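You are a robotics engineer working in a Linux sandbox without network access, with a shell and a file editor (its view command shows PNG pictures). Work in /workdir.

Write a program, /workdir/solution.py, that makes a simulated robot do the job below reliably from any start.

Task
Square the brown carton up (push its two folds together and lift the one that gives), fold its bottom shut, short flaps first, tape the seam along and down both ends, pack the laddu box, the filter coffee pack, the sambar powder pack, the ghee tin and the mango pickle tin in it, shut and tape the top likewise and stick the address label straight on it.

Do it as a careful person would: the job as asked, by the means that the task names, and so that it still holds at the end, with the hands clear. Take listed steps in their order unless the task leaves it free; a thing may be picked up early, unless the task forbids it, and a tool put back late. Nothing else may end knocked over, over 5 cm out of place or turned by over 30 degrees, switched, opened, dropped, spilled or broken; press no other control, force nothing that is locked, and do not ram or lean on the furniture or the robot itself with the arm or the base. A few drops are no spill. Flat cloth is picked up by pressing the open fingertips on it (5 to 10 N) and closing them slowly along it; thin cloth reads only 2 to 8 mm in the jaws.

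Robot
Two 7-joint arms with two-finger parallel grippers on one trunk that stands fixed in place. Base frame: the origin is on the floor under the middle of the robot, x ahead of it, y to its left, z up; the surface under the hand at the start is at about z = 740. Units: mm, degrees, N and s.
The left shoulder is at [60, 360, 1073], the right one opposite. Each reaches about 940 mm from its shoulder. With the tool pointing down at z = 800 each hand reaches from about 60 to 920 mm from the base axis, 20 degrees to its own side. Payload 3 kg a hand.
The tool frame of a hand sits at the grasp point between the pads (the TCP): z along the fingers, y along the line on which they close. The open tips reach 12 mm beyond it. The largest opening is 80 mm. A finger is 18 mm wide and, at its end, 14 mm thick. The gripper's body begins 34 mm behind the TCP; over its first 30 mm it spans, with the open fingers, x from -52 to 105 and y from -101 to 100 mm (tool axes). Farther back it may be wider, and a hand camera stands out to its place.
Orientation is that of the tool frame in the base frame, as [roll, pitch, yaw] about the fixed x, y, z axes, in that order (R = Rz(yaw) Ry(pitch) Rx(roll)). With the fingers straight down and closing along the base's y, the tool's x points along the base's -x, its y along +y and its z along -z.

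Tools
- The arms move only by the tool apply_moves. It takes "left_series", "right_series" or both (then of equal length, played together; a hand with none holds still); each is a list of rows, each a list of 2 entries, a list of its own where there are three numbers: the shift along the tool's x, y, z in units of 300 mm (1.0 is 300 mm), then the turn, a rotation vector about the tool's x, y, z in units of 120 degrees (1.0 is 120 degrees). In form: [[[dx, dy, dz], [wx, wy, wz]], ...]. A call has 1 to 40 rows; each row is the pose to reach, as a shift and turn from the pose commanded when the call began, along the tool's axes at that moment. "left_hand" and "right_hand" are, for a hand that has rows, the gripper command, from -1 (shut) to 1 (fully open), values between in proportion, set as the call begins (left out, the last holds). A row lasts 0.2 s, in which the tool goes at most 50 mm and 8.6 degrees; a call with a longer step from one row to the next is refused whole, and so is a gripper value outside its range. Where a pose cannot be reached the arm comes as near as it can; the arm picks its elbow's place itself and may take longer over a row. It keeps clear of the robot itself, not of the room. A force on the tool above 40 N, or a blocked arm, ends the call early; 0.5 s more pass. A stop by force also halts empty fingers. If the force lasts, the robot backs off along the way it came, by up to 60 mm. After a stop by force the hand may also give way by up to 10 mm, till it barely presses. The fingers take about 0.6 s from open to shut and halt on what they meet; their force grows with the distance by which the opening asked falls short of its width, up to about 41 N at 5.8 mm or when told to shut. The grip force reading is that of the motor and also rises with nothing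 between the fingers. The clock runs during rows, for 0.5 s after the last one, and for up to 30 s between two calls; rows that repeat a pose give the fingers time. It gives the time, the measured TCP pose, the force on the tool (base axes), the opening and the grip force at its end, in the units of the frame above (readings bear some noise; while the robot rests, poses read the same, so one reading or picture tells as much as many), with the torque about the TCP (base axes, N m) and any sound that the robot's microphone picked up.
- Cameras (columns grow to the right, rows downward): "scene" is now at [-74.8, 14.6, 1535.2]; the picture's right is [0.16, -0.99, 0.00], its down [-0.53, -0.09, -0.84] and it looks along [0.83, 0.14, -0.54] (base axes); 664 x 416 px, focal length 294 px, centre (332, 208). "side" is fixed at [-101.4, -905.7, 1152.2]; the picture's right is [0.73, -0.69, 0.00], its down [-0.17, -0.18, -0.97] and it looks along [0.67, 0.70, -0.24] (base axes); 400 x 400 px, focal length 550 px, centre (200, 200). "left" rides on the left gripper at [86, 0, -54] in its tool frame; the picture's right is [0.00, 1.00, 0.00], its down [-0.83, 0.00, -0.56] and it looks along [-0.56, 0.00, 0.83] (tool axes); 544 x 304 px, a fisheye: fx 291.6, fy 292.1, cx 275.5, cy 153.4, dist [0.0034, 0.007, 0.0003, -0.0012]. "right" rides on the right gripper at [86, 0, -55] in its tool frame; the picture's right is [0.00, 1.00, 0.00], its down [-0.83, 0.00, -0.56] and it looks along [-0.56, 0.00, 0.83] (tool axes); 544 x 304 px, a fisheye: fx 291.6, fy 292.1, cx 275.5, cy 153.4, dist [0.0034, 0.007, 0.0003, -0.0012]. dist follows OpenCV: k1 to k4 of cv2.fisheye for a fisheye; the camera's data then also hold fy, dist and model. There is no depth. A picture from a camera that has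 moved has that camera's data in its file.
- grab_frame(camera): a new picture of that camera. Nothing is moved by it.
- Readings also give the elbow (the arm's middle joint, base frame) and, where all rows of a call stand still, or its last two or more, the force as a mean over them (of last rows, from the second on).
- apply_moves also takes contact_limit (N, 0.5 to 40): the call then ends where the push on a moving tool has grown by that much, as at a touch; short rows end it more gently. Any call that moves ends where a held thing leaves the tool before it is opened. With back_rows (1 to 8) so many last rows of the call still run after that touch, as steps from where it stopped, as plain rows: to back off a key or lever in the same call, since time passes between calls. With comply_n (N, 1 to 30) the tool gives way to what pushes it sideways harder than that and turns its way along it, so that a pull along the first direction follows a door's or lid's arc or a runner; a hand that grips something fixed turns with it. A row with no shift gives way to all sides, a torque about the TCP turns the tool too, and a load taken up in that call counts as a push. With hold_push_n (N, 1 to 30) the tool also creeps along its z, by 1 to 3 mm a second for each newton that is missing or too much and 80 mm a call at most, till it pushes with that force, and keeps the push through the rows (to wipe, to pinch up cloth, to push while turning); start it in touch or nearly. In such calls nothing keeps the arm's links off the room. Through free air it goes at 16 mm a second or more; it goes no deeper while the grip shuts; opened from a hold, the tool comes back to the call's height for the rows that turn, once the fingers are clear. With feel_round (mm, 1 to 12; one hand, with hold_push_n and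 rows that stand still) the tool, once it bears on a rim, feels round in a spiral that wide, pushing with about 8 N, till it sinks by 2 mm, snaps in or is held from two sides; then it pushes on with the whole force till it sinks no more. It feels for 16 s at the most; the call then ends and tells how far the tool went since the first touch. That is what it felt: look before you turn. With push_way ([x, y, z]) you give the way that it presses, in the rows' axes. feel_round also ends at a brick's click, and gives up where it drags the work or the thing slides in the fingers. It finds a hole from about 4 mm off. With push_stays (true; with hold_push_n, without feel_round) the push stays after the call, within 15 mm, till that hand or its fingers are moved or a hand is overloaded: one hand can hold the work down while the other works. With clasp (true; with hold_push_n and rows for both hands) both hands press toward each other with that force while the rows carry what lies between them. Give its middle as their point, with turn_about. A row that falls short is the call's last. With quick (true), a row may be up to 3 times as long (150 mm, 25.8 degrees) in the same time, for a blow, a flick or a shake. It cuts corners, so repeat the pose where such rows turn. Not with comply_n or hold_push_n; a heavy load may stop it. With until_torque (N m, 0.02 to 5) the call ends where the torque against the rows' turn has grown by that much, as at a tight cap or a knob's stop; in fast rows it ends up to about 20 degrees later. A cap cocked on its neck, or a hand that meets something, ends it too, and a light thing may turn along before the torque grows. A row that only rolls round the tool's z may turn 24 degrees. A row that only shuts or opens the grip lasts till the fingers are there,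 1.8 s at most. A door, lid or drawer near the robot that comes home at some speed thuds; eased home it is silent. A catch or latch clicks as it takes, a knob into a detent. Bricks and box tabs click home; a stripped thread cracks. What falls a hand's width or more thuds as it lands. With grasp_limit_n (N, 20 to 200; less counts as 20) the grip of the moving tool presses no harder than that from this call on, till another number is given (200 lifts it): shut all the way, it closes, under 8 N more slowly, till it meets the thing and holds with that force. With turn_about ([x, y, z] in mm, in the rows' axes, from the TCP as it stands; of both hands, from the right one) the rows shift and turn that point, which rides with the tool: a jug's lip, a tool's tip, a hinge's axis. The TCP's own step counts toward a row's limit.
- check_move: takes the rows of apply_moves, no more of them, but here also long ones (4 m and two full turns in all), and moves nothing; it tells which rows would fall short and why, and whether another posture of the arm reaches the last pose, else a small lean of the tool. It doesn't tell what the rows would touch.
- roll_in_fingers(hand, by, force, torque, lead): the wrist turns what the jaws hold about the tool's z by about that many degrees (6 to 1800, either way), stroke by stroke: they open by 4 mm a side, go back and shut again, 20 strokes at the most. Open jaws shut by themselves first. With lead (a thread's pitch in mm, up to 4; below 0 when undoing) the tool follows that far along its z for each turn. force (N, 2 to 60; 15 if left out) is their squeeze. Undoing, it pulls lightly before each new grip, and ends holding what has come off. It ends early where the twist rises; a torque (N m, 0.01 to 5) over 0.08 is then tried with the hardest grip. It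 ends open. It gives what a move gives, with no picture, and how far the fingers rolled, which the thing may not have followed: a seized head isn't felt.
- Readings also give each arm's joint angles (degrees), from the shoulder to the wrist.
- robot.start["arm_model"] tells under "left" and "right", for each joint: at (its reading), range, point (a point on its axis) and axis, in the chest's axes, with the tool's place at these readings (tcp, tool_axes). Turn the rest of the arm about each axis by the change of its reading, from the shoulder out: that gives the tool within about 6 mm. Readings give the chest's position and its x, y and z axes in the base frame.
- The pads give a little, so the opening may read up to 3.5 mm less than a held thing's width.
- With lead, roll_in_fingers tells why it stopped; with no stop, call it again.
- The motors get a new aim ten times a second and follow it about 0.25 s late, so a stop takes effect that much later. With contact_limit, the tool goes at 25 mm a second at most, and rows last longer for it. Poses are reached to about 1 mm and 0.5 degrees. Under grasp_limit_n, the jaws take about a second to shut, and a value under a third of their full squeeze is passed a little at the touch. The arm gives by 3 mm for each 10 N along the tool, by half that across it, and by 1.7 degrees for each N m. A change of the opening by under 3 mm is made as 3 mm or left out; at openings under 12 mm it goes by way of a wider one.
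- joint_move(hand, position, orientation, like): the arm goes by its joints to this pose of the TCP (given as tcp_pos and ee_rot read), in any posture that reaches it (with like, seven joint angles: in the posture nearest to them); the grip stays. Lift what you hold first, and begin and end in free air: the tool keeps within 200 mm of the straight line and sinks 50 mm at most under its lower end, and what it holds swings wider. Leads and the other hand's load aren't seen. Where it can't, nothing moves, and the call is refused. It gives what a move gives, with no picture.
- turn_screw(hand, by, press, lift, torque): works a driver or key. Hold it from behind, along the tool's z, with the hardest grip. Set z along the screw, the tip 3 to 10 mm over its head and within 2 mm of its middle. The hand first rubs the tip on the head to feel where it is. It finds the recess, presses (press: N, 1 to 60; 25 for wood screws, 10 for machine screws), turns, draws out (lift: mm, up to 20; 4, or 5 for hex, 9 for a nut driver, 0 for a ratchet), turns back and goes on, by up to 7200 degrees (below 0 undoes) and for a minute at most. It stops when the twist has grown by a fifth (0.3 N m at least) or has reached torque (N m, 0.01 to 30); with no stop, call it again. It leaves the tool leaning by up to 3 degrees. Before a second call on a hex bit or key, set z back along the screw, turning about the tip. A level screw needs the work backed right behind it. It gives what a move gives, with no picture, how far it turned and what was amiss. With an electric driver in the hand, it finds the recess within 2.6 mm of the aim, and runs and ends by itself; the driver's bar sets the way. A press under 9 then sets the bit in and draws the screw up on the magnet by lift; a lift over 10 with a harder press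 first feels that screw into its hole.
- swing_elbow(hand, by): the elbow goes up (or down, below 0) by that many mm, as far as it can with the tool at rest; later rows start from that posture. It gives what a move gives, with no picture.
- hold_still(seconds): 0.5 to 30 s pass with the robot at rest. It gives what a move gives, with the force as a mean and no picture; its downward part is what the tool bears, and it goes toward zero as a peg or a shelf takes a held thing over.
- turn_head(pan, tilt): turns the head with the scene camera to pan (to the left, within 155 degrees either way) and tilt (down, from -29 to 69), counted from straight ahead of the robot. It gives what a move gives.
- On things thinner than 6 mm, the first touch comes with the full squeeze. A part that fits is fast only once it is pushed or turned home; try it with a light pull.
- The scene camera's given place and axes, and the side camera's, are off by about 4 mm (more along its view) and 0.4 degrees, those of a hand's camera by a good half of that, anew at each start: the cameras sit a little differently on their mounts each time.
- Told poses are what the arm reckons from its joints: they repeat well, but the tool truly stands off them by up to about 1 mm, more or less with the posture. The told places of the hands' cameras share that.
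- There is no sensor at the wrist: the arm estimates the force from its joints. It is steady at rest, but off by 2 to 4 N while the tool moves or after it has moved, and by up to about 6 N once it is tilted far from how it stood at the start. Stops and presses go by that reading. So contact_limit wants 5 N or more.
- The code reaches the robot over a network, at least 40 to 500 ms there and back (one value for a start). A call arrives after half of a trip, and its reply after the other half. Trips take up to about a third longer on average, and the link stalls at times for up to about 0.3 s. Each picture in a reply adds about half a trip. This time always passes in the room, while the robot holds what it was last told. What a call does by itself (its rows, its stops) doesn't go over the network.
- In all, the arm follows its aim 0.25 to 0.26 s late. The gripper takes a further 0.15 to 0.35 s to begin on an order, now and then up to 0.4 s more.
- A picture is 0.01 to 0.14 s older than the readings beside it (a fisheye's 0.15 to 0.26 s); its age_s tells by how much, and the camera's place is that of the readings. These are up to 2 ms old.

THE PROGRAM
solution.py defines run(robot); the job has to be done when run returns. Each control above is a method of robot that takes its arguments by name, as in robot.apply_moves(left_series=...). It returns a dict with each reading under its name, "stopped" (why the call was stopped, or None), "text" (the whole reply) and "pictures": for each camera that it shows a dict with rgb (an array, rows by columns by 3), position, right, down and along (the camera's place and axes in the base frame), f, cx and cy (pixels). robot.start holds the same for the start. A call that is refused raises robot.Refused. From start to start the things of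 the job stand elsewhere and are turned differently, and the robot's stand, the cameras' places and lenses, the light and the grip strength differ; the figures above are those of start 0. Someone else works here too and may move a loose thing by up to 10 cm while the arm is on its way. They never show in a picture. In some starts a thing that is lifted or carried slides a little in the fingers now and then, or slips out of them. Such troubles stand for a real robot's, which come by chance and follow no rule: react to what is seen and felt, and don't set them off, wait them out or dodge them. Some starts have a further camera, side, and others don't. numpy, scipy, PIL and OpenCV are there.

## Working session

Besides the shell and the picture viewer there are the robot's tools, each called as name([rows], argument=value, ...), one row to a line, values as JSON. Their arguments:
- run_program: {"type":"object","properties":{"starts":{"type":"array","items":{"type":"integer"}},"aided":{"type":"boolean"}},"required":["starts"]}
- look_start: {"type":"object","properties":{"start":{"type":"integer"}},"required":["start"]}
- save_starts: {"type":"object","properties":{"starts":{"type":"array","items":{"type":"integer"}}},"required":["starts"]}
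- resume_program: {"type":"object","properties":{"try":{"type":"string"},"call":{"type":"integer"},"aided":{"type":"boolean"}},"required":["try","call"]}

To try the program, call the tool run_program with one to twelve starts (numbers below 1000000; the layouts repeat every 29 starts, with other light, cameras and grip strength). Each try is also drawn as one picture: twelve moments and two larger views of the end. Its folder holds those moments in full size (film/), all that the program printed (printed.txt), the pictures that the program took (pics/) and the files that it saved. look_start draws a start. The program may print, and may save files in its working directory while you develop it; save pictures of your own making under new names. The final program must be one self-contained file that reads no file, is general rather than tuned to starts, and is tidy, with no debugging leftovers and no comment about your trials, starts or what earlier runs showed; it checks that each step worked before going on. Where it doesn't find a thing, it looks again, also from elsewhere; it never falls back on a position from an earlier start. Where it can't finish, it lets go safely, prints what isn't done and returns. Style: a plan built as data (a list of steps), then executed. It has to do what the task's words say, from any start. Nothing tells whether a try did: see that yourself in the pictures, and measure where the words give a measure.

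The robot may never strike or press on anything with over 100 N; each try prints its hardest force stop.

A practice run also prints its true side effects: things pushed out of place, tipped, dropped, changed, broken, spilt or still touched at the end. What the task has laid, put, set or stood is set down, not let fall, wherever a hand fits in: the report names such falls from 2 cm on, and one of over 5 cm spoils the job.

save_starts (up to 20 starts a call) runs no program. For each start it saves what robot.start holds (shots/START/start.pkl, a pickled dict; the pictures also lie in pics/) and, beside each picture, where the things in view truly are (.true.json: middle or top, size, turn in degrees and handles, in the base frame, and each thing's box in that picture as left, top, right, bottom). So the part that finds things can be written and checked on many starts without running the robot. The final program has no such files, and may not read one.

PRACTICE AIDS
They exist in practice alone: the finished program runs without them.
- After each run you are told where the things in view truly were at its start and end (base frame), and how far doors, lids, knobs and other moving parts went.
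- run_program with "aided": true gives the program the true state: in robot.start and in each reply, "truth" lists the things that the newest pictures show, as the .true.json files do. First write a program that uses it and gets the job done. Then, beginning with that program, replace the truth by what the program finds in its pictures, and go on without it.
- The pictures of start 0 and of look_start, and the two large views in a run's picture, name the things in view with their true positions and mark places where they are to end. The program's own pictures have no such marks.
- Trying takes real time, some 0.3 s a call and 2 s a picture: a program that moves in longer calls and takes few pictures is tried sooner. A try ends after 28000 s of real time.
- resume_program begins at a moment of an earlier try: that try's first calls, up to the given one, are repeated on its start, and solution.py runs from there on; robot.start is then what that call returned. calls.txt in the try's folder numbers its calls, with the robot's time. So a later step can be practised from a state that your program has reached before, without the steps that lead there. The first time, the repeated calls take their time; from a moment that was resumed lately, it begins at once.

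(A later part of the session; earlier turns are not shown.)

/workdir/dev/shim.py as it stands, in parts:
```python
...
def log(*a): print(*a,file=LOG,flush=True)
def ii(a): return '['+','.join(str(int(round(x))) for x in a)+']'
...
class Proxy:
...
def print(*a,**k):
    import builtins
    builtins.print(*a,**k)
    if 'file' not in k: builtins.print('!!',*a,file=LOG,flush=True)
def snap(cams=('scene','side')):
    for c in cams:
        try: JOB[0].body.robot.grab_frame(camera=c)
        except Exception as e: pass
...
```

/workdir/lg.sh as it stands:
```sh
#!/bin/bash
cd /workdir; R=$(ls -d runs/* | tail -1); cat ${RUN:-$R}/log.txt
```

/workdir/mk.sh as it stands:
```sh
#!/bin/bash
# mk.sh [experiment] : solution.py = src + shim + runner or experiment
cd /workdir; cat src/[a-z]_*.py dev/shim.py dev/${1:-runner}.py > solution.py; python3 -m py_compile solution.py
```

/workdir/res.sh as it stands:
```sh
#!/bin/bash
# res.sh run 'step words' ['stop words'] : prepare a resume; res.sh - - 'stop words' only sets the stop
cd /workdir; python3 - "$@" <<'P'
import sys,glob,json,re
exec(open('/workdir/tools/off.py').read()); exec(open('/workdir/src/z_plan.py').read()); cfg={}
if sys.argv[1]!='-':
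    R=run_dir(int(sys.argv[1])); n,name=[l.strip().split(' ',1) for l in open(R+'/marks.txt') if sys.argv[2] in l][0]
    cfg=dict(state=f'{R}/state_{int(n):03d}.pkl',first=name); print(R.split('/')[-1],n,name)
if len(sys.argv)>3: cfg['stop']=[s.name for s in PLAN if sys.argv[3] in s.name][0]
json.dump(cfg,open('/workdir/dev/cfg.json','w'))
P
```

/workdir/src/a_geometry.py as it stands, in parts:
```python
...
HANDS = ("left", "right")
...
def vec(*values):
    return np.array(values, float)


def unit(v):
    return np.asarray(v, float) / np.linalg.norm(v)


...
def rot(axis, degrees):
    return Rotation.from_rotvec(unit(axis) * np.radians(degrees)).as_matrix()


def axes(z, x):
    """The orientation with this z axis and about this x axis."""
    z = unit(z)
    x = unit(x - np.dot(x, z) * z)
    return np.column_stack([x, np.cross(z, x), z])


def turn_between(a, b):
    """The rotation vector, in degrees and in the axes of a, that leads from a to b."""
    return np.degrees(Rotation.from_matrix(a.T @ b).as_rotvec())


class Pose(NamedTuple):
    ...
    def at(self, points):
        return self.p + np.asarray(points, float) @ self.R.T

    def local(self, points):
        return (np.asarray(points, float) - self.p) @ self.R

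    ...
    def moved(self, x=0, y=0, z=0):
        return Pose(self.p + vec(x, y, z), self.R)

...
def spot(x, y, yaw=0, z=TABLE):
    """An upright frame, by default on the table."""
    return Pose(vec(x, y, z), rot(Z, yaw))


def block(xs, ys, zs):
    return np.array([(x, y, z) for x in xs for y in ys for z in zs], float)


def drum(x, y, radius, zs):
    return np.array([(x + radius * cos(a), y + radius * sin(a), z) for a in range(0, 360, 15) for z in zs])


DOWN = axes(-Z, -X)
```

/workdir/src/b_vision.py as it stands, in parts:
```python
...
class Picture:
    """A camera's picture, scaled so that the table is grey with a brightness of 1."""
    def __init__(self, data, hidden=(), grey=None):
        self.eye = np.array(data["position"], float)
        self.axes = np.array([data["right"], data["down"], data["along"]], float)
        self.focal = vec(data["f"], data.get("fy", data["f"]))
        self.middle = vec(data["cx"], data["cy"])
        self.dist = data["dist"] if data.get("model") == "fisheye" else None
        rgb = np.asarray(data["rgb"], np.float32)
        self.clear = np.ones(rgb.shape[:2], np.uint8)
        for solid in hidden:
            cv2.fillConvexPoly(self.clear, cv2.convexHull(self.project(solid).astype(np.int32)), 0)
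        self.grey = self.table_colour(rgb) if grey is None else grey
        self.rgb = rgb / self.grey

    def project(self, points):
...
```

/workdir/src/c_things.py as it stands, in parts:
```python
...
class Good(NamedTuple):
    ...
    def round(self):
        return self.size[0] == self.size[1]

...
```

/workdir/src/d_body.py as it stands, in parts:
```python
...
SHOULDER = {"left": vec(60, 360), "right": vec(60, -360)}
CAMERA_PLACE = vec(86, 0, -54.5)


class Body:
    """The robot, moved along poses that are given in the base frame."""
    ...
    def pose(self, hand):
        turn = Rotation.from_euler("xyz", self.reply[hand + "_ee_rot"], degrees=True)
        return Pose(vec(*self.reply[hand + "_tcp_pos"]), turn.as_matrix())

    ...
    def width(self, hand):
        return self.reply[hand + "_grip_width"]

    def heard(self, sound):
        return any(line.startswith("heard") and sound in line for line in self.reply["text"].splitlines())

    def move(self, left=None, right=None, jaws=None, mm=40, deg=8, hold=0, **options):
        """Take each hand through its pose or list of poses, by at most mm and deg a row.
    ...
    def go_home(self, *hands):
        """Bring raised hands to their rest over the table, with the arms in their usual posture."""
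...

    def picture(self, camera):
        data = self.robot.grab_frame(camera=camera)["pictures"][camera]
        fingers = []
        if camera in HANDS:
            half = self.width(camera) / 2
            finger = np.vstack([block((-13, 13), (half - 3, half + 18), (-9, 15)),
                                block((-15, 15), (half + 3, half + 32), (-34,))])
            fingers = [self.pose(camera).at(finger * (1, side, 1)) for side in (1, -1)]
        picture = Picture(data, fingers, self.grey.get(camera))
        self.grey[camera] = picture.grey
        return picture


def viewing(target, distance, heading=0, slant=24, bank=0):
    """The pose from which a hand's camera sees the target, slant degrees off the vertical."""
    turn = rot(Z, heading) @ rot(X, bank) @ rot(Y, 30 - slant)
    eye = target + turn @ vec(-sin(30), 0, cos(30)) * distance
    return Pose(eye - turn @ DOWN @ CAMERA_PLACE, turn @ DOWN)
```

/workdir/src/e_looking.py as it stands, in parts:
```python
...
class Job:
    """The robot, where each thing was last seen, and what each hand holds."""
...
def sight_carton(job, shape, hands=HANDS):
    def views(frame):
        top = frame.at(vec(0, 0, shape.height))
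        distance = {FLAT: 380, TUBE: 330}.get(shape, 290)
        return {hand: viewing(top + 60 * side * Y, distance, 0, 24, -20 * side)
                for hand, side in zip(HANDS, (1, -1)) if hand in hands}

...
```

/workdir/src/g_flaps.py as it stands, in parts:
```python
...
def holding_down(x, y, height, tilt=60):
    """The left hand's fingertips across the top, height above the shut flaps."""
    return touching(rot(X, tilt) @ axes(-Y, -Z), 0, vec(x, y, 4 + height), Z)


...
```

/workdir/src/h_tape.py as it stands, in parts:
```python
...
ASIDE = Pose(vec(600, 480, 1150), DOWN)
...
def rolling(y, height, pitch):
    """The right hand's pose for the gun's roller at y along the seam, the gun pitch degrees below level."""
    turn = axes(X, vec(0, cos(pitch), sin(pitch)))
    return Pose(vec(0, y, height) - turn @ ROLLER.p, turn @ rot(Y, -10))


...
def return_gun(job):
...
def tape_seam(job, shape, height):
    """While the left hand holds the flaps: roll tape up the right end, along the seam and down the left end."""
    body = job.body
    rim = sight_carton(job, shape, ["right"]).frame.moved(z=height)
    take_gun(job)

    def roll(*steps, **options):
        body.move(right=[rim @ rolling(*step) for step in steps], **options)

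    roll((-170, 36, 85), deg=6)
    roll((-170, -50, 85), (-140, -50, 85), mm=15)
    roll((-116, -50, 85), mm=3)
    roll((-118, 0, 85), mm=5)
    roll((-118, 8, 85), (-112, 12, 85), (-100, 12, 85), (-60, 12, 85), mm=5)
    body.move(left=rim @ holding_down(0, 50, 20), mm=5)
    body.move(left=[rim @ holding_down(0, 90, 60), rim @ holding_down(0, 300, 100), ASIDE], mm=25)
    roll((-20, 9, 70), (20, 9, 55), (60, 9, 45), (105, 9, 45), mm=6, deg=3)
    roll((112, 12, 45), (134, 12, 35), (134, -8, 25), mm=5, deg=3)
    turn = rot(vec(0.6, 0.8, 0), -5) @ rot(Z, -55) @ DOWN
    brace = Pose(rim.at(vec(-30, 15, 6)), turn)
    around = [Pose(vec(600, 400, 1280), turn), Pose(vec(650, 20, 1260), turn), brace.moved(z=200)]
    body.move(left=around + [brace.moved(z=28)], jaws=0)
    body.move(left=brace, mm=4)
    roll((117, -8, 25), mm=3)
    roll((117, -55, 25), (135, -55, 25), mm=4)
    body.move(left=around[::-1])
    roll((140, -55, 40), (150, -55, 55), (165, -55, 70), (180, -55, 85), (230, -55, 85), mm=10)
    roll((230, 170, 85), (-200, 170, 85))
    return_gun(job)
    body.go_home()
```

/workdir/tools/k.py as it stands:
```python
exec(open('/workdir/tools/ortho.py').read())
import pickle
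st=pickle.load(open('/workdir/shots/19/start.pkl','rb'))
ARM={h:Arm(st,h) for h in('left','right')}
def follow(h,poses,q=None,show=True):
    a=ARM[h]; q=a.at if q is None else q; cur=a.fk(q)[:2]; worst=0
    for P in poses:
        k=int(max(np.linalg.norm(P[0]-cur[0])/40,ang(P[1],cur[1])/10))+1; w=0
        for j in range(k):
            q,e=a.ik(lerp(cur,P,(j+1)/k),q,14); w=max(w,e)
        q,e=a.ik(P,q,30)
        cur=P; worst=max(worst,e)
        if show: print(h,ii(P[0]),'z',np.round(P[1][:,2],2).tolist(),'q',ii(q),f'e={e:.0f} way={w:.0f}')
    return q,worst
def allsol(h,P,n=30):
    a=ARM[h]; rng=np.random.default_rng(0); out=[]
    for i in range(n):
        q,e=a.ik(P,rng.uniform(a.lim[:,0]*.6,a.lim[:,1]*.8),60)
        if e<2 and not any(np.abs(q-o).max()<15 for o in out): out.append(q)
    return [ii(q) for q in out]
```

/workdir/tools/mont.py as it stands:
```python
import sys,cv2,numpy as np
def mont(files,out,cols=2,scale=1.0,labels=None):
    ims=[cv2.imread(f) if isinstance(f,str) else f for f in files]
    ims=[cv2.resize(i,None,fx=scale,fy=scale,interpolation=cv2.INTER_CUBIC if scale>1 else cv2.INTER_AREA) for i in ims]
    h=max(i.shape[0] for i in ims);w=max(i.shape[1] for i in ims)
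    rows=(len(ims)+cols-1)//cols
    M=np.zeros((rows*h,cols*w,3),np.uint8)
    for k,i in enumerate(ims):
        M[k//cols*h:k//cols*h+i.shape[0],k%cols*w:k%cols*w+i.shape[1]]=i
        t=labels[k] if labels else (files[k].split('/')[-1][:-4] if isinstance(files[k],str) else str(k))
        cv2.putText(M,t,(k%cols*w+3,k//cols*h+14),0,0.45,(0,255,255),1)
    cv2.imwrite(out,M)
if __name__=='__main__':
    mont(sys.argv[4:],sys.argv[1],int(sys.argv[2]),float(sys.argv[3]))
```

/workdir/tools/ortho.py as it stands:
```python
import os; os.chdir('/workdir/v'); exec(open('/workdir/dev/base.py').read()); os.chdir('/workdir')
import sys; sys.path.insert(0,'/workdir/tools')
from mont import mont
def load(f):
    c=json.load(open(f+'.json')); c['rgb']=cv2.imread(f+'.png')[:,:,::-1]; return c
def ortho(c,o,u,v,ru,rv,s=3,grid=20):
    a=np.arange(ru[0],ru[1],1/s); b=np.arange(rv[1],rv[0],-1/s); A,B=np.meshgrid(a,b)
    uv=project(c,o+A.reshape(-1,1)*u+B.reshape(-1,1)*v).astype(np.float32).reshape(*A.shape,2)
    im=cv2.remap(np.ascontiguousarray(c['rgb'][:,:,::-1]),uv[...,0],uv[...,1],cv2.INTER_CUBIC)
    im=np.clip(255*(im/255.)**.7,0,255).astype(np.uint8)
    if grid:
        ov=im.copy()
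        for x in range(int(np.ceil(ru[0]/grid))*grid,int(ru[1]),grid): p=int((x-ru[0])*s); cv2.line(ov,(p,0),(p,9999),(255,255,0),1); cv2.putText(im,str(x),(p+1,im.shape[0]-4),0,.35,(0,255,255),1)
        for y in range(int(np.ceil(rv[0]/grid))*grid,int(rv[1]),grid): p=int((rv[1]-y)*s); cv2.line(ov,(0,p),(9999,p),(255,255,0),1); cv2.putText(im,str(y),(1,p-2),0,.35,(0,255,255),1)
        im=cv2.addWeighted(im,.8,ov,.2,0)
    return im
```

```bash
cd /workdir && cat > tools/caps.py <<'E'
exec(open('/workdir/tools/k.py').read())
_o={k:globals()[k] for k in ('load','rot')}
exec(open('/workdir/tools/off.py').read())
def seg(a,b,r,n=6): return [np.r_[a+(b-a)*t,r] for t in np.linspace(0,1,n)]
def balls(h,q):
    p,R,P,A=ARM[h].fk(np.array(q,float)); f=unit(A[4]); f=f*np.sign(f@(P[4]-P[3])); e=P[4]-384*f
    B=seg(P[0],P[2],65)+seg(P[3]-40*A[3],P[3]+40*A[3],62,3)+seg(e,e+200*f,60)+seg(P[4]-50*A[5],P[4]+50*A[5],55,3)
    B+=seg(e+200*f,P[4],62)+seg(P[4],p-R[:,2]*210,52,3)+seg(p-R[:,2]*250,p-R[:,2]*110,46)
    B+=seg(p+R@vec(0,-75,-68),p+R@vec(0,75,-68),35)+[np.r_[p+R@vec(86,0,-54),22],np.r_[p-R[:,2]*5,20]]
    return np.array(B)
def gap(ql,qr):
    a,b=balls('left',ql),balls('right',qr); D=np.linalg.norm(a[:,None,:3]-b[None,:,:3],axis=2)-a[:,3:]-b[:,3]
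    i,j=np.unravel_index(D.argmin(),D.shape); return D.min(),i,j
def ik(h,P,q): return ARM[h].ik((P.p,P.R),q,40)
if __name__=='__main__':
    print('A',gap([33,49,25,40,-20,89,-7],[45,44,.7,82.4,-99.9,70.7,-117.8]))
    for qr in ([40,59,17,60,-108,78,-129],[39,56,17,65,-108,78,-126],[39,61,18,63,-110,79,-123]):
        print('B',gap([7,55,46,72,-41,64,0],qr),gap([-10,29,56,64,-25,94,-15],qr))
E
python3 tools/caps.py
```

```text
A (np.float64(14.482288426410207), np.int64(19), np.int64(13))
B (np.float64(-26.286379801255336), np.int64(19), np.int64(21)) (np.float64(137.65765213646503), np.int64(39), np.int64(15))
B (np.float64(-30.004709494527717), np.int64(19), np.int64(21)) (np.float64(134.34028851733012), np.int64(39), np.int64(15))
B (np.float64(-0.6201718752087402), np.int64(19), np.int64(20)) (np.float64(162.9241427681241), np.int64(33), np.int64(18))
```

```bash
cd /workdir && cat > v/t2.py <<'E'
__name__='x'; exec(open('/workdir/tools/caps.py').read())
from scipy.optimize import least_squares
from multiprocessing import Pool
def solve(a):
    (cx,cy,yaw,top),pitch,mode=a
    rim=spot(cx,cy,yaw,top); PR=[rim@rolling(120,h,pitch) for h in (0,-50)]
    def res(v,full=False):
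        ql,qr=v[:7],[v[7:14],v[14:21]]; r=[]
        p,R,_,_=ARM['left'].fk(ql); loc=rim.local(p); tilt=np.degrees(np.arccos(-R[2,2]))
        r+=[loc[2]-10,max(0,abs(loc[0])-62),max(0,abs(loc[1]+10)-70),max(0,tilt-(40 if mode=='over' else 80)),max(0,45-ql[3])]
        bl=balls('left',ql); gs=[]
        r+=[max(0,(top+8+bl[-8:-1,3]-bl[-8:-1,2]).max())]
        for q,P in zip(qr,PR):
            pp,RR,_,_=ARM['right'].fk(q); r+=list(pp-P.p)+list(turn_between(RR,P.R)*3)
            br=np.vstack([balls('right',q)]+[np.r_[P.at(vec(-71,26,0)),56]]+seg(P.p,P.at(vec(117,0,0)),18,3))
            D=np.linalg.norm(bl[:,None,:3]-br[None,:,:3],axis=2)-bl[:,3:]-br[:,3]; gs.append(D.min())
            r+=[0.08*max(0,130+12*np.log(np.exp(-D/12).sum())),max(0,45-q[3])]
            r+=[max(0,(790+br[:,3]-br[:,2]).max())]
        r+=[0.1*(qr[0][2]-qr[1][2]),.01*ql[2],.01*qr[0][2]]
        return (min(gs),loc,R[:,2]) if full else np.array(r)
    qr=[ik('right',P,[39,56,17,65,-108,78,-126])[0] for P in PR]
    if mode=='over': ql=ik('left',Pose(rim.at(vec(0,15,10)),rot(Z,-55)@DOWN),[20,50,30,60,-30,66,0])[0]
    else: ql=ik('left',Pose(rim.at(vec(-60,0,10)),rot(Z,-40)@rot(Y,-75)@DOWN),[-10,70,90,90,-90,90,0])[0]
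    lim=np.vstack([ARM['left'].lim,ARM['right'].lim,ARM['right'].lim]); lo,hi=lim[:,0]+8,lim[:,1]-8
    s=least_squares(res,np.clip(np.r_[ql,qr[0],qr[1]],lo+1,hi-1),bounds=(lo,hi),max_nfev=40,diff_step=1e-3)
    g,loc,z=res(s.x,True)
    return f'{a} gap {g:.0f} cost {s.cost:.0f} at {ii(loc)} z {np.round(z,2).tolist()} ql {ii(s.x[:7])} qr {ii(s.x[7:14])}'
jobs=[(c,p,m) for c in ((660,-190,-14,916),(660,-190,8,916),(650,-130,8,916),(650,-190,25,916)) for p in (10,45) for m in ('over','under')]
with Pool(8) as P:
    for l in P.imap(solve,jobs): print(l,flush=True)
E
nproc; time python3 v/t2.py
```

```text
2Traceback (most recent call last):
  File "/workdir/v/t2.py", line 30, in <module>
    for l in P.imap(solve,jobs): print(l,flush=True)
             ~~~~~~^^^^^^^^^^^^
    raise value
    put(task)
    ~~~^^^^^^
    self._send_bytes(_ForkingPickler.dumps(obj))
                     ~~~~~~~~~~~~~~~~~~~~~^^^^^
    cls(buf, protocol).dump(obj)
    ~~~~~~~~~~~~~~~~~~~~~~~^^^^^
_pickle.PicklingError: Can't pickle <function solve at 0x7f1273e937e0>: import of module 'x' failed

real	0m0.437s
user	0m0.562s
sys	0m0.088s
```

```bash
cd /workdir && sed -i "1s/.*/__name__='x'; exec(open('\/workdir\/tools\/caps.py').read()); __name__='__main__'/; s/Pool(8)/Pool(2)/" v/t2.py && time OMP_NUM_THREADS=1 python3 v/t2.py
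```

```text
((660, -190, -14, 916), 10, 'over') gap -14 cost 171 at [-35,60,11] z [-0.35, -0.22, -0.91] ql [22,58,23,53,3,80,-17] qr [44,51,3,76,-103,75,-132]
((660, -190, -14, 916), 10, 'under') gap -82 cost 451 at [-59,35,21] z [0.49, -0.49, -0.72] ql [-11,56,59,100,-100,24,106] qr [44,52,4,76,-103,75,-132]
((660, -190, -14, 916), 45, 'over') gap 38 cost 94 at [-63,-81,11] z [0.57, 0.37, -0.74] ql [78,73,-49,45,4,72,-69] qr [32,31,12,96,-105,68,-99]
((660, -190, -14, 916), 45, 'under') gap -94 cost 397 at [-38,60,15] z [0.46, -0.36, -0.81] ql [-9,54,57,97,-85,31,101] qr [34,31,9,96,-104,67,-99]
((660, -190, 8, 916), 10, 'over') gap 1 cost 128 at [32,61,11] z [-0.13, -0.13, -0.98] ql [27,62,20,45,-7,76,-9] qr [42,32,9,109,-123,68,-115]
((660, -190, 8, 916), 10, 'under') gap -55 cost 385 at [-62,39,22] z [0.44, -0.56, -0.7] ql [-10,58,59,99,-101,21,102] qr [42,32,8,109,-123,68,-115]
((660, -190, 8, 916), 45, 'over') gap -40 cost 213 at [53,60,11] z [-0.15, -0.28, -0.95] ql [23,63,23,45,-2,72,-40] qr [30,15,12,118,-124,53,-85]
((660, -190, 8, 916), 45, 'under') gap -80 cost 464 at [-40,61,21] z [0.45, -0.53, -0.72] ql [-11,55,56,100,-97,19,101] qr [31,15,12,118,-124,53,-85]
((650, -130, 8, 916), 10, 'over') gap 28 cost 93 at [29,36,11] z [-0.1, -0.16, -0.98] ql [20,50,21,68,-6,64,-7] qr [47,37,9,100,-119,69,-120]
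((650, -130, 8, 916), 10, 'under') gap -47 cost 381 at [-62,28,22] z [0.48, -0.53, -0.7] ql [-21,60,67,108,-111,26,109] qr [46,37,9,100,-118,69,-120]
((650, -130, 8, 916), 45, 'over') gap -54 cost 223 at [4,37,11] z [-0.15, -0.08, -0.99] ql [22,49,20,68,-7,69,-7] qr [36,20,13,111,-119,56,-90]
((650, -130, 8, 916), 45, 'under') gap -78 cost 697 at [-62,61,28] z [0.37, -0.73, -0.58] ql [-23,57,60,107,-121,2,108] qr [36,20,12,111,-119,56,-90]
((650, -190, 25, 916), 10, 'over') gap 26 cost 83 at [62,44,11] z [0.01, 0.01, -1.0] ql [32,59,12,48,-12,73,-9] qr [41,18,11,131,-140,65,-103]
((650, -190, 25, 916), 10, 'under') gap 32 cost 74 at [-62,48,11] z [-0.12, 0.04, -0.99] ql [17,60,50,63,-39,80,110] qr [52,17,-1,131,-138,63,-100]
((650, -190, 25, 916), 45, 'over') gap -24 cost 171 at [62,60,11] z [-0.1, -0.06, -0.99] ql [29,57,13,52,-5,74,-27] qr [28,3,13,133,-146,44,-69]
((650, -190, 25, 916), 45, 'under') gap -72 cost 467 at [-50,49,21] z [0.39, -0.59, -0.7] ql [-7,55,54,99,-93,15,95] qr [28,2,13,133,-145,43,-70]
real	0m9.761s
user	0m18.375s
sys	0m0.061s
```

```bash
cd /workdir && cat > dev/x3.py <<'E'
import re
def rows_of(o,poses): return [[(o.local(p.p)/300).tolist(),(turn_between(o.R,p.R)/120).tolist()] for p in poses]
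def chk(b,L,R):
    r=b.robot._r.check_move(left_series=rows_of(b.aim['left'],L),right_series=rows_of(b.aim['right'],R)); t=r['text']
    return ' | '.join(f"{m[0][0]}:{m[1][:14]} {m[2][:22]}" for m in re.findall(r'(left|right) hand would fall short: row ([\d, ]+) \(row \d+: ([^;]*)',t)) or 'ok'
def run(robot):
    job=Job(Proxy(robot)); JOB[0]=job; b=job.body
    for cx,cy,yaw,top,pitches in ((660,-114,-13,916,(25,10)),(655,-120,5,916,(25,10)),(660,-190,5,916,(10,)),(655,-90,-5,916,(10,)),(655,-90,-5,843,(25,)),(655,-60,-10,843,(25,))):
      rim=spot(cx,cy,yaw,top)
      for pitch in pitches:
        for x,l in ((0,15),(0,55),(40,55),(-40,55)):
            turn=rot(vec(0.6,0.8,0),-3)@rot(Z,-55)@DOWN; brace=Pose(rim.at(vec(x,l,10)),turn)
            r0=rim@rolling(134,-8,pitch)
            L=[b.aim['left'],Pose(vec(560,400,1230),turn),Pose(vec(600,cy+220,1200),turn),brace.moved(z=120),brace]; R=[r0]*5
            R+=[rim@rolling(118,-55,pitch)]+[rim@rolling(118,15*k,pitch) for k in range(8)]; L+=[brace]*9
            t=time.time(); log((cx,cy,yaw,top),pitch,(x,l),chk(b,L,R),f'{time.time()-t:.1f}s')
E
./mk.sh x3
```

```text
(no output)
```

resume_program(try="052_start19", call=93)

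```text
start 19: the program ran to its end; ended at 218 s after 32 calls; force stops 0; side effects: parcel gun is still touched; picture: runs/054_start19/film.png
truly, at the start (base frame, mm): brown carton middle [715.0, -65.0, 742.0], turned -90.0 degrees; laddu box middle [630.0, 240.0, 757.0], turned 2.0 degrees; brown carton inside top [670.0, -65.0, 818.0], turned -90.0 degrees; filter coffee pack middle [630.0, 130.0, 758.0], turned 2.0 degrees; sambar powder pack middle [775.0, 240.0, 755.0], turned 2.0 degrees; ghee tin middle [755.0, 135.0, 760.0], turned -90.0 degrees; mango pickle tin middle [850.0, 135.0, 760.0], turned -90.0 degrees; address label middle [920.0, -310.0, 815.0], turned -90.0 degrees; brown carton back bottom flap middle [626.0, -215.0, 751.0], turned to 0.0 degrees (shut 90.0, open 0.0); brown carton right bottom flap middle [630.0, -250.0, 744.0], turned to -0.0 degrees (shut 90.0, open 0.0); brown carton back wall middle [715.0, -215.0, 751.0], turned to 178.0 degrees (shut 90.0, open 0.0); brown carton right wall middle [715.0, -251.0, 744.0], turned to 2.0 degrees (shut 90.0, open 0.0); brown carton back top flap middle [804.0, -215.0, 751.0], turned to 0.0 degrees (shut 90.0, open 0.0); brown carton front bottom flap middle [626.0, -65.0, 742.0], turned to 0.0 degrees (shut 90.0, open 0.0); brown carton left bottom flap middle [630.0, -30.0, 748.0], turned to 0.0 degrees (shut 90.0, open 0.0); red tape gun middle [744.0, -496.0, 769.0], turned 10.0 degrees
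truly, at the end (base frame, mm): brown carton middle [586.0, -168.0, 866.0], turned -104.0 degrees; laddu box middle [630.0, 240.0, 757.0], turned 2.0 degrees; brown carton inside top [660.0, -187.0, 911.0], turned -104.0 degrees; filter coffee pack middle [630.0, 130.0, 758.0], turned 2.0 degrees; sambar powder pack middle [775.0, 240.0, 755.0], turned 2.0 degrees; ghee tin middle [755.0, 135.0, 760.0], turned -90.0 degrees; mango pickle tin middle [850.0, 135.0, 760.0], turned -90.0 degrees; address label middle [920.0, -310.0, 815.0], turned -90.0 degrees; red tape gun middle [710.0, 40.0, 1012.0], turned -104.0 degrees; brown carton left wall middle [688.0, -80.0, 866.0], turned to 88.6 degrees (shut 90.0, open 0.0); brown carton left bottom flap middle [677.0, -117.0, 913.0], turned to 90.0 degrees (shut 90.0, open 0.0); brown carton left top flap middle [688.0, -80.0, 782.0], turned to -0.0 degrees (shut 90.0, open 0.0); brown carton front bottom flap middle [623.0, -178.0, 917.0], turned to 90.3 degrees (shut 90.0, open 0.0); brown carton back bottom flap middle [697.0, -200.0, 917.0], turned to 90.3 degrees (shut 90.0, open 0.0); brown carton right bottom flap middle [643.0, -260.0, 913.0], turned to 90.0 degrees (shut 90.0, open 0.0); brown carton front top flap middle [587.0, -168.0, 778.0], turned to 1.5 degrees (shut 90.0, open 0.0)
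truly, parts that move: brown carton back bottom flap turns from 90 (shut) to 0 (open) degrees: 0 at the start, 0 to 90.3 on the way, 90.3 at the end; brown carton right bottom flap turns from 90 (shut) to 0 (open) degrees: -0 at the start, -0 to 90 on the way, 90 at the end; brown carton back wall turns from 90 (shut) to 0 (open) degrees: 178 at the start, 178 to 178 on the way, 178 at the end; brown carton right wall turns from 90 (shut) to 0 (open) degrees: 2 at the start, 2 to 2 on the way, 2 at the end; brown carton back top flap turns from 90 (shut) to 0 (open) degrees: 0 at the start, 0 to 0 on the way, 0 at the end; brown carton front bottom flap turns from 90 (shut) to 0 (open) degrees: 0 at the start, 0 to 90.3 on the way, 90.3 at the end; brown carton left bottom flap turns from 90 (shut) to 0 (open) degrees: 0 at the start, 0 to 90 on the way, 90 at the end; brown carton left wall turns from 90 (shut) to 0 (open) degrees: 88.6 at the start, 88.6 to 88.6 on the way, 88.6 at the end
```

```bash
cd /workdir && ./lg.sh | cut -c1-150 | head -60
```

```text
(660, -114, -13, 916) 25 (0, 15) r:12, 14 the arm would meet the 0.8s
(660, -114, -13, 916) 25 (0, 55) r:14 the arm would meet the 0.5s
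(660, -114, -13, 916) 25 (40, 55) r:12, 14 the arm would meet the 0.5s
(660, -114, -13, 916) 25 (-40, 55) ok 0.7s
(660, -114, -13, 916) 10 (0, 15) ok 0.4s
(660, -114, -13, 916) 10 (0, 55) ok 0.3s
(660, -114, -13, 916) 10 (40, 55) ok 0.4s
(660, -114, -13, 916) 10 (-40, 55) ok 0.4s
(655, -120, 5, 916) 25 (0, 15) r:13 the arm would meet the 0.4s
(655, -120, 5, 916) 25 (0, 55) r:13 the arm would meet the 0.4s
(655, -120, 5, 916) 25 (40, 55) r:13, 14 the arm would meet the 0.5s
(655, -120, 5, 916) 25 (-40, 55) r:13 the arm would meet the 0.4s
(655, -120, 5, 916) 10 (0, 15) ok 0.4s
(655, -120, 5, 916) 10 (0, 55) ok 0.4s
(655, -120, 5, 916) 10 (40, 55) ok 0.4s
(655, -120, 5, 916) 10 (-40, 55) ok 0.4s
(660, -190, 5, 916) 10 (0, 15) l:4 the arm is stretched | r:12 the arm would meet the 1.1s
(660, -190, 5, 916) 10 (0, 55) r:13 the arm would meet the 0.4s
(660, -190, 5, 916) 10 (40, 55) l:4 the arm is stretched | r:12, 13, 14 the arm would meet the 1.1s
(660, -190, 5, 916) 10 (-40, 55) r:14 the arm would meet the 0.4s
(655, -90, -5, 916) 10 (0, 15) ok 0.2s
(655, -90, -5, 916) 10 (0, 55) ok 0.2s
(655, -90, -5, 916) 10 (40, 55) ok 0.4s
(655, -90, -5, 916) 10 (-40, 55) ok 0.2s
(655, -90, -5, 843) 25 (0, 15) r:14 the arm would meet the 0.4s
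(655, -90, -5, 843) 25 (0, 55) r:14 the arm would meet the 0.5s
(655, -90, -5, 843) 25 (40, 55) r:13 the arm would meet the 0.4s
(655, -90, -5, 843) 25 (-40, 55) ok 0.8s
(655, -60, -10, 843) 25 (0, 15) ok 0.4s
(655, -60, -10, 843) 25 (0, 55) ok 0.5s
(655, -60, -10, 843) 25 (40, 55) r:14 the arm would meet the 0.5s
(655, -60, -10, 843) 25 (-40, 55) ok 0.4s
```

```bash
cd /workdir && python3 - <<'E'
s=open('dev/x3.py').read()
import re
s=re.sub(r"in \(\(660,-114.*:\n","in ((660,-190,-14,916,(10,)),(660,-205,-14,916,(10,)),(655,-190,-6,916,(10,0)),(660,-190,-14,843,(22,)),(655,-190,-6,843,(22,)),(670,-130,-14,843,(22,)),(680,-90,-14,843,(22,))):\n",s)
s=s.replace("((0,15),(0,55),(40,55),(-40,55))","((0,60),(-25,60),(-50,60))").replace("brace.moved(z=120)","brace.moved(z=90)")
open('dev/x3.py','w').write(s)
E
./mk.sh x3
```

```text
(no output)
```

resume_program(try="052_start19", call=93)

```text
start 19: the program ran to its end; ended at 217 s after 24 calls; force stops 0; side effects: parcel gun is still touched; picture: runs/055_start19/film.png
truly, at the start (base frame, mm): brown carton middle [715.0, -65.0, 742.0], turned -90.0 degrees; laddu box middle [630.0, 240.0, 757.0], turned 2.0 degrees; brown carton inside top [670.0, -65.0, 818.0], turned -90.0 degrees; filter coffee pack middle [630.0, 130.0, 758.0], turned 2.0 degrees; sambar powder pack middle [775.0, 240.0, 755.0], turned 2.0 degrees; ghee tin middle [755.0, 135.0, 760.0], turned -90.0 degrees; mango pickle tin middle [850.0, 135.0, 760.0], turned -90.0 degrees; address label middle [920.0, -310.0, 815.0], turned -90.0 degrees; brown carton back bottom flap middle [626.0, -215.0, 751.0], turned to 0.0 degrees (shut 90.0, open 0.0); brown carton right bottom flap middle [630.0, -250.0, 744.0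], turned to -0.0 degrees (shut 90.0, open 0.0); brown carton back wall middle [715.0, -215.0, 751.0], turned to 178.0 degrees (shut 90.0, open 0.0); brown carton right wall middle [715.0, -251.0, 744.0], turned to 2.0 degrees (shut 90.0, open 0.0); brown carton back top flap middle [804.0, -215.0, 751.0], turned to 0.0 degrees (shut 90.0, open 0.0); brown carton front bottom flap middle [626.0, -65.0, 742.0], turned to 0.0 degrees (shut 90.0, open 0.0); brown carton left bottom flap middle [630.0, -30.0, 748.0], turned to 0.0 degrees (shut 90.0, open 0.0); red tape gun middle [744.0, -496.0, 769.0], turned 10.0 degrees
truly, at the end (base frame, mm): brown carton middle [586.0, -168.0, 866.0], turned -104.0 degrees; laddu box middle [630.0, 240.0, 757.0], turned 2.0 degrees; brown carton inside top [660.0, -187.0, 911.0], turned -104.0 degrees; filter coffee pack middle [630.0, 130.0, 758.0], turned 2.0 degrees; sambar powder pack middle [775.0, 240.0, 755.0], turned 2.0 degrees; ghee tin middle [755.0, 135.0, 760.0], turned -90.0 degrees; mango pickle tin middle [850.0, 135.0, 760.0], turned -90.0 degrees; address label middle [920.0, -310.0, 815.0], turned -90.0 degrees; red tape gun middle [710.0, 40.0, 1012.0], turned -104.0 degrees; brown carton left wall middle [688.0, -80.0, 866.0], turned to 88.6 degrees (shut 90.0, open 0.0); brown carton left bottom flap middle [677.0, -117.0, 913.0], turned to 90.0 degrees (shut 90.0, open 0.0); brown carton left top flap middle [688.0, -80.0, 782.0], turned to -0.0 degrees (shut 90.0, open 0.0); brown carton front bottom flap middle [623.0, -178.0, 917.0], turned to 90.3 degrees (shut 90.0, open 0.0); brown carton back bottom flap middle [697.0, -200.0, 917.0], turned to 90.3 degrees (shut 90.0, open 0.0); brown carton right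 bottom flap middle [643.0, -260.0, 913.0], turned to 90.0 degrees (shut 90.0, open 0.0); brown carton front top flap middle [587.0, -168.0, 778.0], turned to 1.5 degrees (shut 90.0, open 0.0)
truly, parts that move: brown carton back bottom flap turns from 90 (shut) to 0 (open) degrees: 0 at the start, 0 to 90.3 on the way, 90.3 at the end; brown carton right bottom flap turns from 90 (shut) to 0 (open) degrees: -0 at the start, -0 to 90 on the way, 90 at the end; brown carton back wall turns from 90 (shut) to 0 (open) degrees: 178 at the start, 178 to 178 on the way, 178 at the end; brown carton right wall turns from 90 (shut) to 0 (open) degrees: 2 at the start, 2 to 2 on the way, 2 at the end; brown carton back top flap turns from 90 (shut) to 0 (open) degrees: 0 at the start, 0 to 0 on the way, 0 at the end; brown carton front bottom flap turns from 90 (shut) to 0 (open) degrees: 0 at the start, 0 to 90.3 on the way, 90.3 at the end; brown carton left bottom flap turns from 90 (shut) to 0 (open) degrees: 0 at the start, 0 to 90 on the way, 90 at the end; brown carton left wall turns from 90 (shut) to 0 (open) degrees: 88.6 at the start, 88.6 to 88.6 on the way, 88.6 at the end
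```

```bash
cd /workdir && ./lg.sh | cut -c1-150 | head -60
```

```text
(660, -190, -14, 916) 10 (0, 60) r:13 the arm would meet the 0.8s
(660, -190, -14, 916) 10 (-25, 60) r:13 the arm would meet the 0.8s
(660, -190, -14, 916) 10 (-50, 60) r:12, 14 the arm would meet the 0.8s
(660, -205, -14, 916) 10 (0, 60) r:11, 13, 14 the arm would meet the 0.8s
(660, -205, -14, 916) 10 (-25, 60) r:12, 14 the arm would meet the 0.7s
(660, -205, -14, 916) 10 (-50, 60) r:11, 12, 13, 14 the arm would meet the 0.8s
(655, -190, -6, 916) 10 (0, 60) r:14 the arm would meet the 0.4s
(655, -190, -6, 916) 10 (-25, 60) r:14 the arm would meet the 0.7s
(655, -190, -6, 916) 10 (-50, 60) r:14 the arm would meet the 0.7s
(655, -190, -6, 916) 0 (0, 60) ok 0.4s
(655, -190, -6, 916) 0 (-25, 60) ok 0.7s
(655, -190, -6, 916) 0 (-50, 60) ok 0.7s
(660, -190, -14, 843) 22 (0, 60) r:11, 13, 14 the arm would meet the 0.7s
(660, -190, -14, 843) 22 (-25, 60) r:11, 13, 14 the arm would meet the 0.7s
(660, -190, -14, 843) 22 (-50, 60) r:8, 10, 11, 12, the arm would meet the 0.8s
(655, -190, -6, 843) 22 (0, 60) r:11, 14 the arm would meet the 0.4s
(655, -190, -6, 843) 22 (-25, 60) r:11, 14 the arm would meet the 0.7s
(655, -190, -6, 843) 22 (-50, 60) r:10, 13, 14 the arm would meet the 0.7s
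(670, -130, -14, 843) 22 (0, 60) r:14 the arm would meet the 0.4s
(670, -130, -14, 843) 22 (-25, 60) r:14 the arm would meet the 0.7s
(670, -130, -14, 843) 22 (-50, 60) r:14 the arm would meet the 0.7s
(680, -90, -14, 843) 22 (0, 60) r:1, 2, 3, 4, 5, the arm is stretched 0.5s
(680, -90, -14, 843) 22 (-25, 60) r:1, 2, 3, 4, 5, the arm is stretched 0.5s
(680, -90, -14, 843) 22 (-50, 60) r:1, 2, 3, 4, 5, the arm is stretched 1.3s
```

```bash
cd /workdir && python3 - <<'E'
import re
def sub(f,a,b,c=1):
    s=open(f).read(); assert a in s,(f,a); open(f,'w').write(s.replace(a,b,c))
sub('src/b_vision.py',"""        for solid in hidden:
            cv2.fillConvexPoly(self.clear, cv2.convexHull(self.project(solid).astype(np.int32)), 0)
""","""        for solid in hidden:
            if ((solid - self.eye) @ self.axes[2]).min() > 0:
                cv2.fillConvexPoly(self.clear, cv2.convexHull(self.project(solid).astype(np.int32)), 0)
""")
s=open('src/d_body.py').read()
a=s.index("    def picture(self, camera):"); b=s.index("def viewing(")
s=s[:a]+'''    def picture(self, camera):
        """A new picture in which both hands are masked out."""
        data = self.robot.grab_frame(camera=camera)["pictures"][camera]
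        hidden = []
        for hand in HANDS:
            half = self.width(hand) / 2
            finger = np.vstack([block((-13, 13), (half - 3, half + 18), (-9, 15)),
                                block((-15, 15), (half + 3, half + 32), (-34,))])
            solids = [finger, finger * (1, -1, 1)] + HAND_SOLIDS * (hand != camera)
            hidden += [self.pose(hand).at(solid) for solid in solids]
        picture = Picture(data, hidden, self.grey.get(camera))
        self.grey[camera] = picture.grey
        return picture


'''+s[b:]
s=s.replace("CAMERA_PLACE = vec(86, 0, -54.5)\n","""CAMERA_PLACE = vec(86, 0, -54.5)
HAND_SOLIDS = [block((-33, 33), (-106, 106), (-30, -110)), block((-56, 104), (-22, 22), (-30, -90)),
               drum(0, 0, 52, (-100, -200))]
""")
open('src/d_body.py','w').write(s)
sub('src/e_looking.py',"""        return {hand: viewing(top + 60 * side * Y, distance, 0, 24, -20 * side)
""","""        bank = 20 * (len(hands) - 1)
        return {hand: viewing(top + 60 * side * Y, distance, 0, 24, -bank * side)
""")
s=open('src/h_tape.py').read()
a=s.index("    roll((-170, 36, 85), deg=6)")
s=s[:a]+'''    roll((-170, 36, 85), deg=6)
    roll((-170, -55, 85), (-140, -55, 85), mm=15)
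    for depth in (-119, -115, -111, -107):
        roll((depth, -55, 85), mm=3)
        snap(('side',))
        roll((depth, -35, 85), mm=3)
        if body.heard("rip"):
            break
        roll((-135, -35, 85), (-135, -55, 85), mm=10)
    roll((depth, 0, 85), mm=5)
    roll((-118, 8, 85), (-112, 12, 85), (-100, 12, 85), (-60, 12, 85), mm=5)
    body.move(left=rim @ holding_down(0, 50, 20), mm=5)
    body.move(left=[rim @ holding_down(0, 90, 60), rim @ holding_down(0, 300, 100), ASIDE], mm=25)
    roll((-20, 9, 70), (20, 9, 55), (60, 9, 45), (105, 9, 45), mm=6, deg=3)
    roll((112, 12, 45), (134, 12, 35), (134, -8, 16), mm=5, deg=3)
    turn = rot(vec(0.6, 0.8, 0), -3) @ rot(Z, -55) @ DOWN
    brace = Pose(rim.at(vec(0, 58, 6)), turn)
    around = [Pose(vec(560, 400, 1230), turn), Pose(vec(600, 30, 1200), turn), brace.moved(z=90)]
    body.move(left=around + [brace.moved(z=28)], jaws=0)
    body.move(left=brace, mm=4)
    roll((117, -8, 16), mm=3)
    roll((117, -55, 16), (135, -55, 16), mm=4)
    body.move(left=around[::-1])
    roll((140, -55, 40), (150, -55, 55), (165, -55, 70), (180, -55, 85), (230, -55, 85), mm=10)
    roll((230, 170, 85), (-200, 170, 85))
    return_gun(job)
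    body.go_home()
'''
open('src/h_tape.py','w').write(s)
E
./mk.sh; ./res.sh 52 'tape the bottom' 'spread'
```

```text
052_start19 74 tape the bottom
```

resume_program(try="052_start19", call=74, aided=true)

```text
start 19: the program ran to its end; ended at 300 s after 49 calls; force stops 0; side effects: none; picture: runs/056_start19/film.png
truly, at the start (base frame, mm): brown carton middle [715.0, -65.0, 742.0], turned -90.0 degrees; laddu box middle [630.0, 240.0, 757.0], turned 2.0 degrees; brown carton inside top [670.0, -65.0, 818.0], turned -90.0 degrees; filter coffee pack middle [630.0, 130.0, 758.0], turned 2.0 degrees; sambar powder pack middle [775.0, 240.0, 755.0], turned 2.0 degrees; ghee tin middle [755.0, 135.0, 760.0], turned -90.0 degrees; mango pickle tin middle [850.0, 135.0, 760.0], turned -90.0 degrees; address label middle [920.0, -310.0, 815.0], turned -90.0 degrees; brown carton back bottom flap middle [626.0, -215.0, 751.0], turned to 0.0 degrees (shut 90.0, open 0.0); brown carton right bottom flap middle [630.0, -250.0, 744.0], turned to -0.0 degrees (shut 90.0, open 0.0); brown carton back wall middle [715.0, -215.0, 751.0], turned to 178.0 degrees (shut 90.0, open 0.0); brown carton right wall middle [715.0, -251.0, 744.0], turned to 2.0 degrees (shut 90.0, open 0.0); brown carton back top flap middle [804.0, -215.0, 751.0], turned to 0.0 degrees (shut 90.0, open 0.0); brown carton front bottom flap middle [626.0, -65.0, 742.0], turned to 0.0 degrees (shut 90.0, open 0.0); brown carton left bottom flap middle [630.0, -30.0, 748.0], turned to 0.0 degrees (shut 90.0, open 0.0); red tape gun middle [744.0, -496.0, 769.0], turned 10.0 degrees
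truly, at the end (base frame, mm): brown carton middle [735.0, -208.0, 792.0], turned -105.0 degrees; laddu box middle [630.0, 240.0, 757.0], turned 2.0 degrees; brown carton inside top [661.0, -188.0, 748.0], turned -105.0 degrees; filter coffee pack middle [630.0, 130.0, 758.0], turned 2.0 degrees; sambar powder pack middle [775.0, 240.0, 755.0], turned 2.0 degrees; ghee tin middle [755.0, 135.0, 760.0], turned -90.0 degrees; mango pickle tin middle [850.0, 135.0, 760.0], turned -90.0 degrees; address label middle [920.0, -310.0, 815.0], turned -90.0 degrees; brown carton right top flap middle [632.0, -297.0, 877.0], turned to 0.0 degrees (shut 90.0, open 0.0); brown carton back top flap middle [587.0, -171.0, 881.0], turned to 1.2 degrees (shut 90.0, open 0.0); brown carton front top flap middle [735.0, -208.0, 881.0], turned to 0.7 degrees (shut 90.0, open 0.0); brown carton left top flap middle [689.0, -81.0, 877.0], turned to -0.0 degrees (shut 90.0, open 0.0); brown carton right wall middle [632.0, -297.0, 792.0], turned to 88.6 degrees (shut 90.0, open 0.0); brown carton back wall middle [586.0, -171.0, 792.0], turned to 91.4 degrees (shut 90.0, open 0.0); brown carton right bottom flap middle [641.0, -260.0, 746.0], turned to 90.0 degrees (shut 90.0, open 0.0); brown carton left wall middle [689.0, -81.0, 792.0], turned to 88.6 degrees (shut 90.0, open 0.0)
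truly, parts that move: brown carton back bottom flap turns from 90 (shut) to 0 (open) degrees: 0 at the start, 0 to 90.3 on the way, 90.2 at the end; brown carton right bottom flap turns from 90 (shut) to 0 (open) degrees: -0 at the start, -0 to 117.3 on the way, 90 at the end; brown carton back wall turns from 90 (shut) to 0 (open) degrees: 178 at the start, 89.9 to 178 on the way, 91.4 at the end; brown carton right wall turns from 90 (shut) to 0 (open) degrees: 2 at the start, 2 to 90.1 on the way, 88.6 at the end; brown carton back top flap turns from 90 (shut) to 0 (open) degrees: 0 at the start, 0 to 1.2 on the way, 1.2 at the end; brown carton front bottom flap turns from 90 (shut) to 0 (open) degrees: 0 at the start, 0 to 90.3 on the way, 90.3 at the end; brown carton left bottom flap turns from 90 (shut) to 0 (open) degrees: 0 at the start, 0 to 114 on the way, 89.9 at the end; brown carton left wall turns from 90 (shut) to 0 (open) degrees: 90.1 at the start, 87.5 to 90.1 on the way, 88.6 at the end
```

```bash
cd /workdir && ./lg.sh | cut -c1-170 | head -80
```

```text
=== tape the bottom @74 t=157 real=80
#75 (lF[3,2,19]) R[622,-250,1118] | C[582,-166,866]-14  
   see UPTURNED_SHUT [655,-186] -15.6  m0.96 s0.72 err[-1.7 -1.8] -1.6
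#77 (lF[3,3,17]) R[679,-514,972] | C[582,-166,866]-14  
   see TAPE_GUN [711,-521] 10.1  m0.85 s0.95 
#79 (lF[2,3,18]) R[712,-520,804] w49.7 | C[582,-166,866]-14  
#80 (lF[2,3,17]) R[711,-521,769] | C[582,-166,866]-14  
#81 (lF[2,3,17]) R[712,-520,768] w22.0 | C[582,-166,866]-14  
#82 (lF[2,3,17]) R[711,-521,968] F[-3,0,-4] | C[582,-166,866]-14  
#83 (lF[2,2,18]) R[680,-420,1081] F[0,-1,-6] | C[582,-166,866]-14  
#84 (lF[1,2,17]) R[604,-366,1131] F[-2,-1,-7] | C[582,-166,866]-14  
#85 (lF[2,2,17]) R[613,-337,1040] F[-2,0,-5] | C[582,-166,866]-14  
#86 (lF[1,2,18]) R[618,-319,1040] e[0,-2,-1]/2 F[-2,-4,-5] | C[582,-166,866]-14  
#88 (lF[2,3,18]) R[618,-319,1059] e[0,-2,-2]/2 F[-4,-4,-6] | C[582,-166,866]-14   heard: rip
#89 (lF[2,3,18]) R[618,-319,1094] e[0,-1,-1]/2 F[-3,-5,-7] | C[582,-166,866]-14   heard: rip
#90 (lF[3,3,16]) R[634,-260,1111] e[1,1,3]/0 | C[582,-166,866]-14   heard: rrip
#91 L[668,-136,956] | C[583,-167,866]-14  
#92 L[600,480,1151] | C[583,-167,866]-14  
#93 R[696,-40,1080] e[1,1,4]/2 F[-2,-1,5] | C[585,-167,866]-14   heard: rrrrrrip
#94 R[710,13,1077] e[0,0,3]/1 F[0,-2,4] | C[585,-167,866]-14   heard: rrip
#95 R[734,98,988] F[-1,0,-4] | C[585,-169,866]-14  
#96 L[670,-130,951] w0.0 | C[585,-169,866]-14  
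#97 L[671,-130,931] e[1,0,9]/0 F[-2,2,15] | C[586,-170,866]-14  
#98 (lF[-2,-1,16]) R[729,86,989] e[0,4,0]/1 F[1,7,-5] | C[585,-171,866]-14   heard: rip
#99 (lF[-2,0,17]) R[735,100,941] F[-2,-2,-6] | C[585,-171,866]-14   heard: rip
#100 L[560,400,1230] | C[584,-170,866]-14  
#101 R[712,19,1040] F[-2,-1,-4] | C[584,-170,866]-14   heard: snap
#102 R[596,-395,1265] F[-3,0,-7] | C[584,-170,866]-14  
#103 R[712,-521,794] F[-1,-2,-4] | C[584,-170,866]-14  
#104 R[712,-521,769] | C[584,-170,866]-14  stopped in row 7 (right hand): the force on the tool changed by as much as was asked; the 
#105 R[712,-521,768] w50.1 | C[584,-170,866]-14  
#106 R[711,-520,1019] | C[584,-170,866]-14  
#107 Jl [16,4,7,101,0,74,24] 
#108 Jr [3,-4,-1,111,0,72,2] 
=== turn the carton upright @108 t=266 real=230
#109 L[616,-57,1106] R[616,-315,1106] | C[584,-170,866]-14  
   see UPTURNED_SHUT [658,-191] -13.7  m0.87 s1.00 err[-0.5 -2.8] 0.3
#112 L[692,-50,844] w40.0 R[623,-332,843] F[-6,5,-2] w40.0 | C[584,-170,866]-14  
#113 L[689,-68,844] e[4,9,1]/0 F[1,14,0] R[629,-315,844] e[-1,-10,0]/1 F[-5,-11,0] | C[586,-172,866]-13  
#114 L[692,-67,930] e[4,9,0]/0 F[1,17,-3] R[632,-313,930] e[0,-10,0]/1 F[-6,-12,-4] | C[589,-170,952]-14  
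#115 L[694,-67,930] e[6,10,0]/1 F[3,15,-1] R[630,-312,929] e[-2,-8,-1]/0 F[-9,-11,-1] | C[736,-207,903]-15  
#116 L[693,-67,825] e[5,10,0]/1 F[5,15,2] R[630,-312,824] e[-2,-8,-1]/0 F[-10,-12,-2] | C[736,-207,799]-15t91  
#117 L[694,-66,818] e[6,11,4]/1 F[4,16,8] q[3,72,28,66,65,68,49] R[631,-311,818] e[-1,-8,4]/0 F[-8,-11,11] | C[737,-206,792]-15  
#118 L[694,-52,815] R[625,-327,814] F[-4,3,-2] | C[735,-208,792]-15  
#119 L[713,22,1100] R[607,-402,1100] | C[735,-208,792]-15  
#120 Jl [17,5,6,101,-1,74,23] 
#121 Jr [-1,-4,3,111,0,73,2] 
=== spread the top flaps @121 t=299 real=266
```

```bash
cd /workdir && R=runs/056_start19; python3 tools/mont.py v/a.png 2 1.3 $R/p110_left.png $R/p111_right.png $R/p087_side.png $R/p123_side.png
```

```text
(no output)
```

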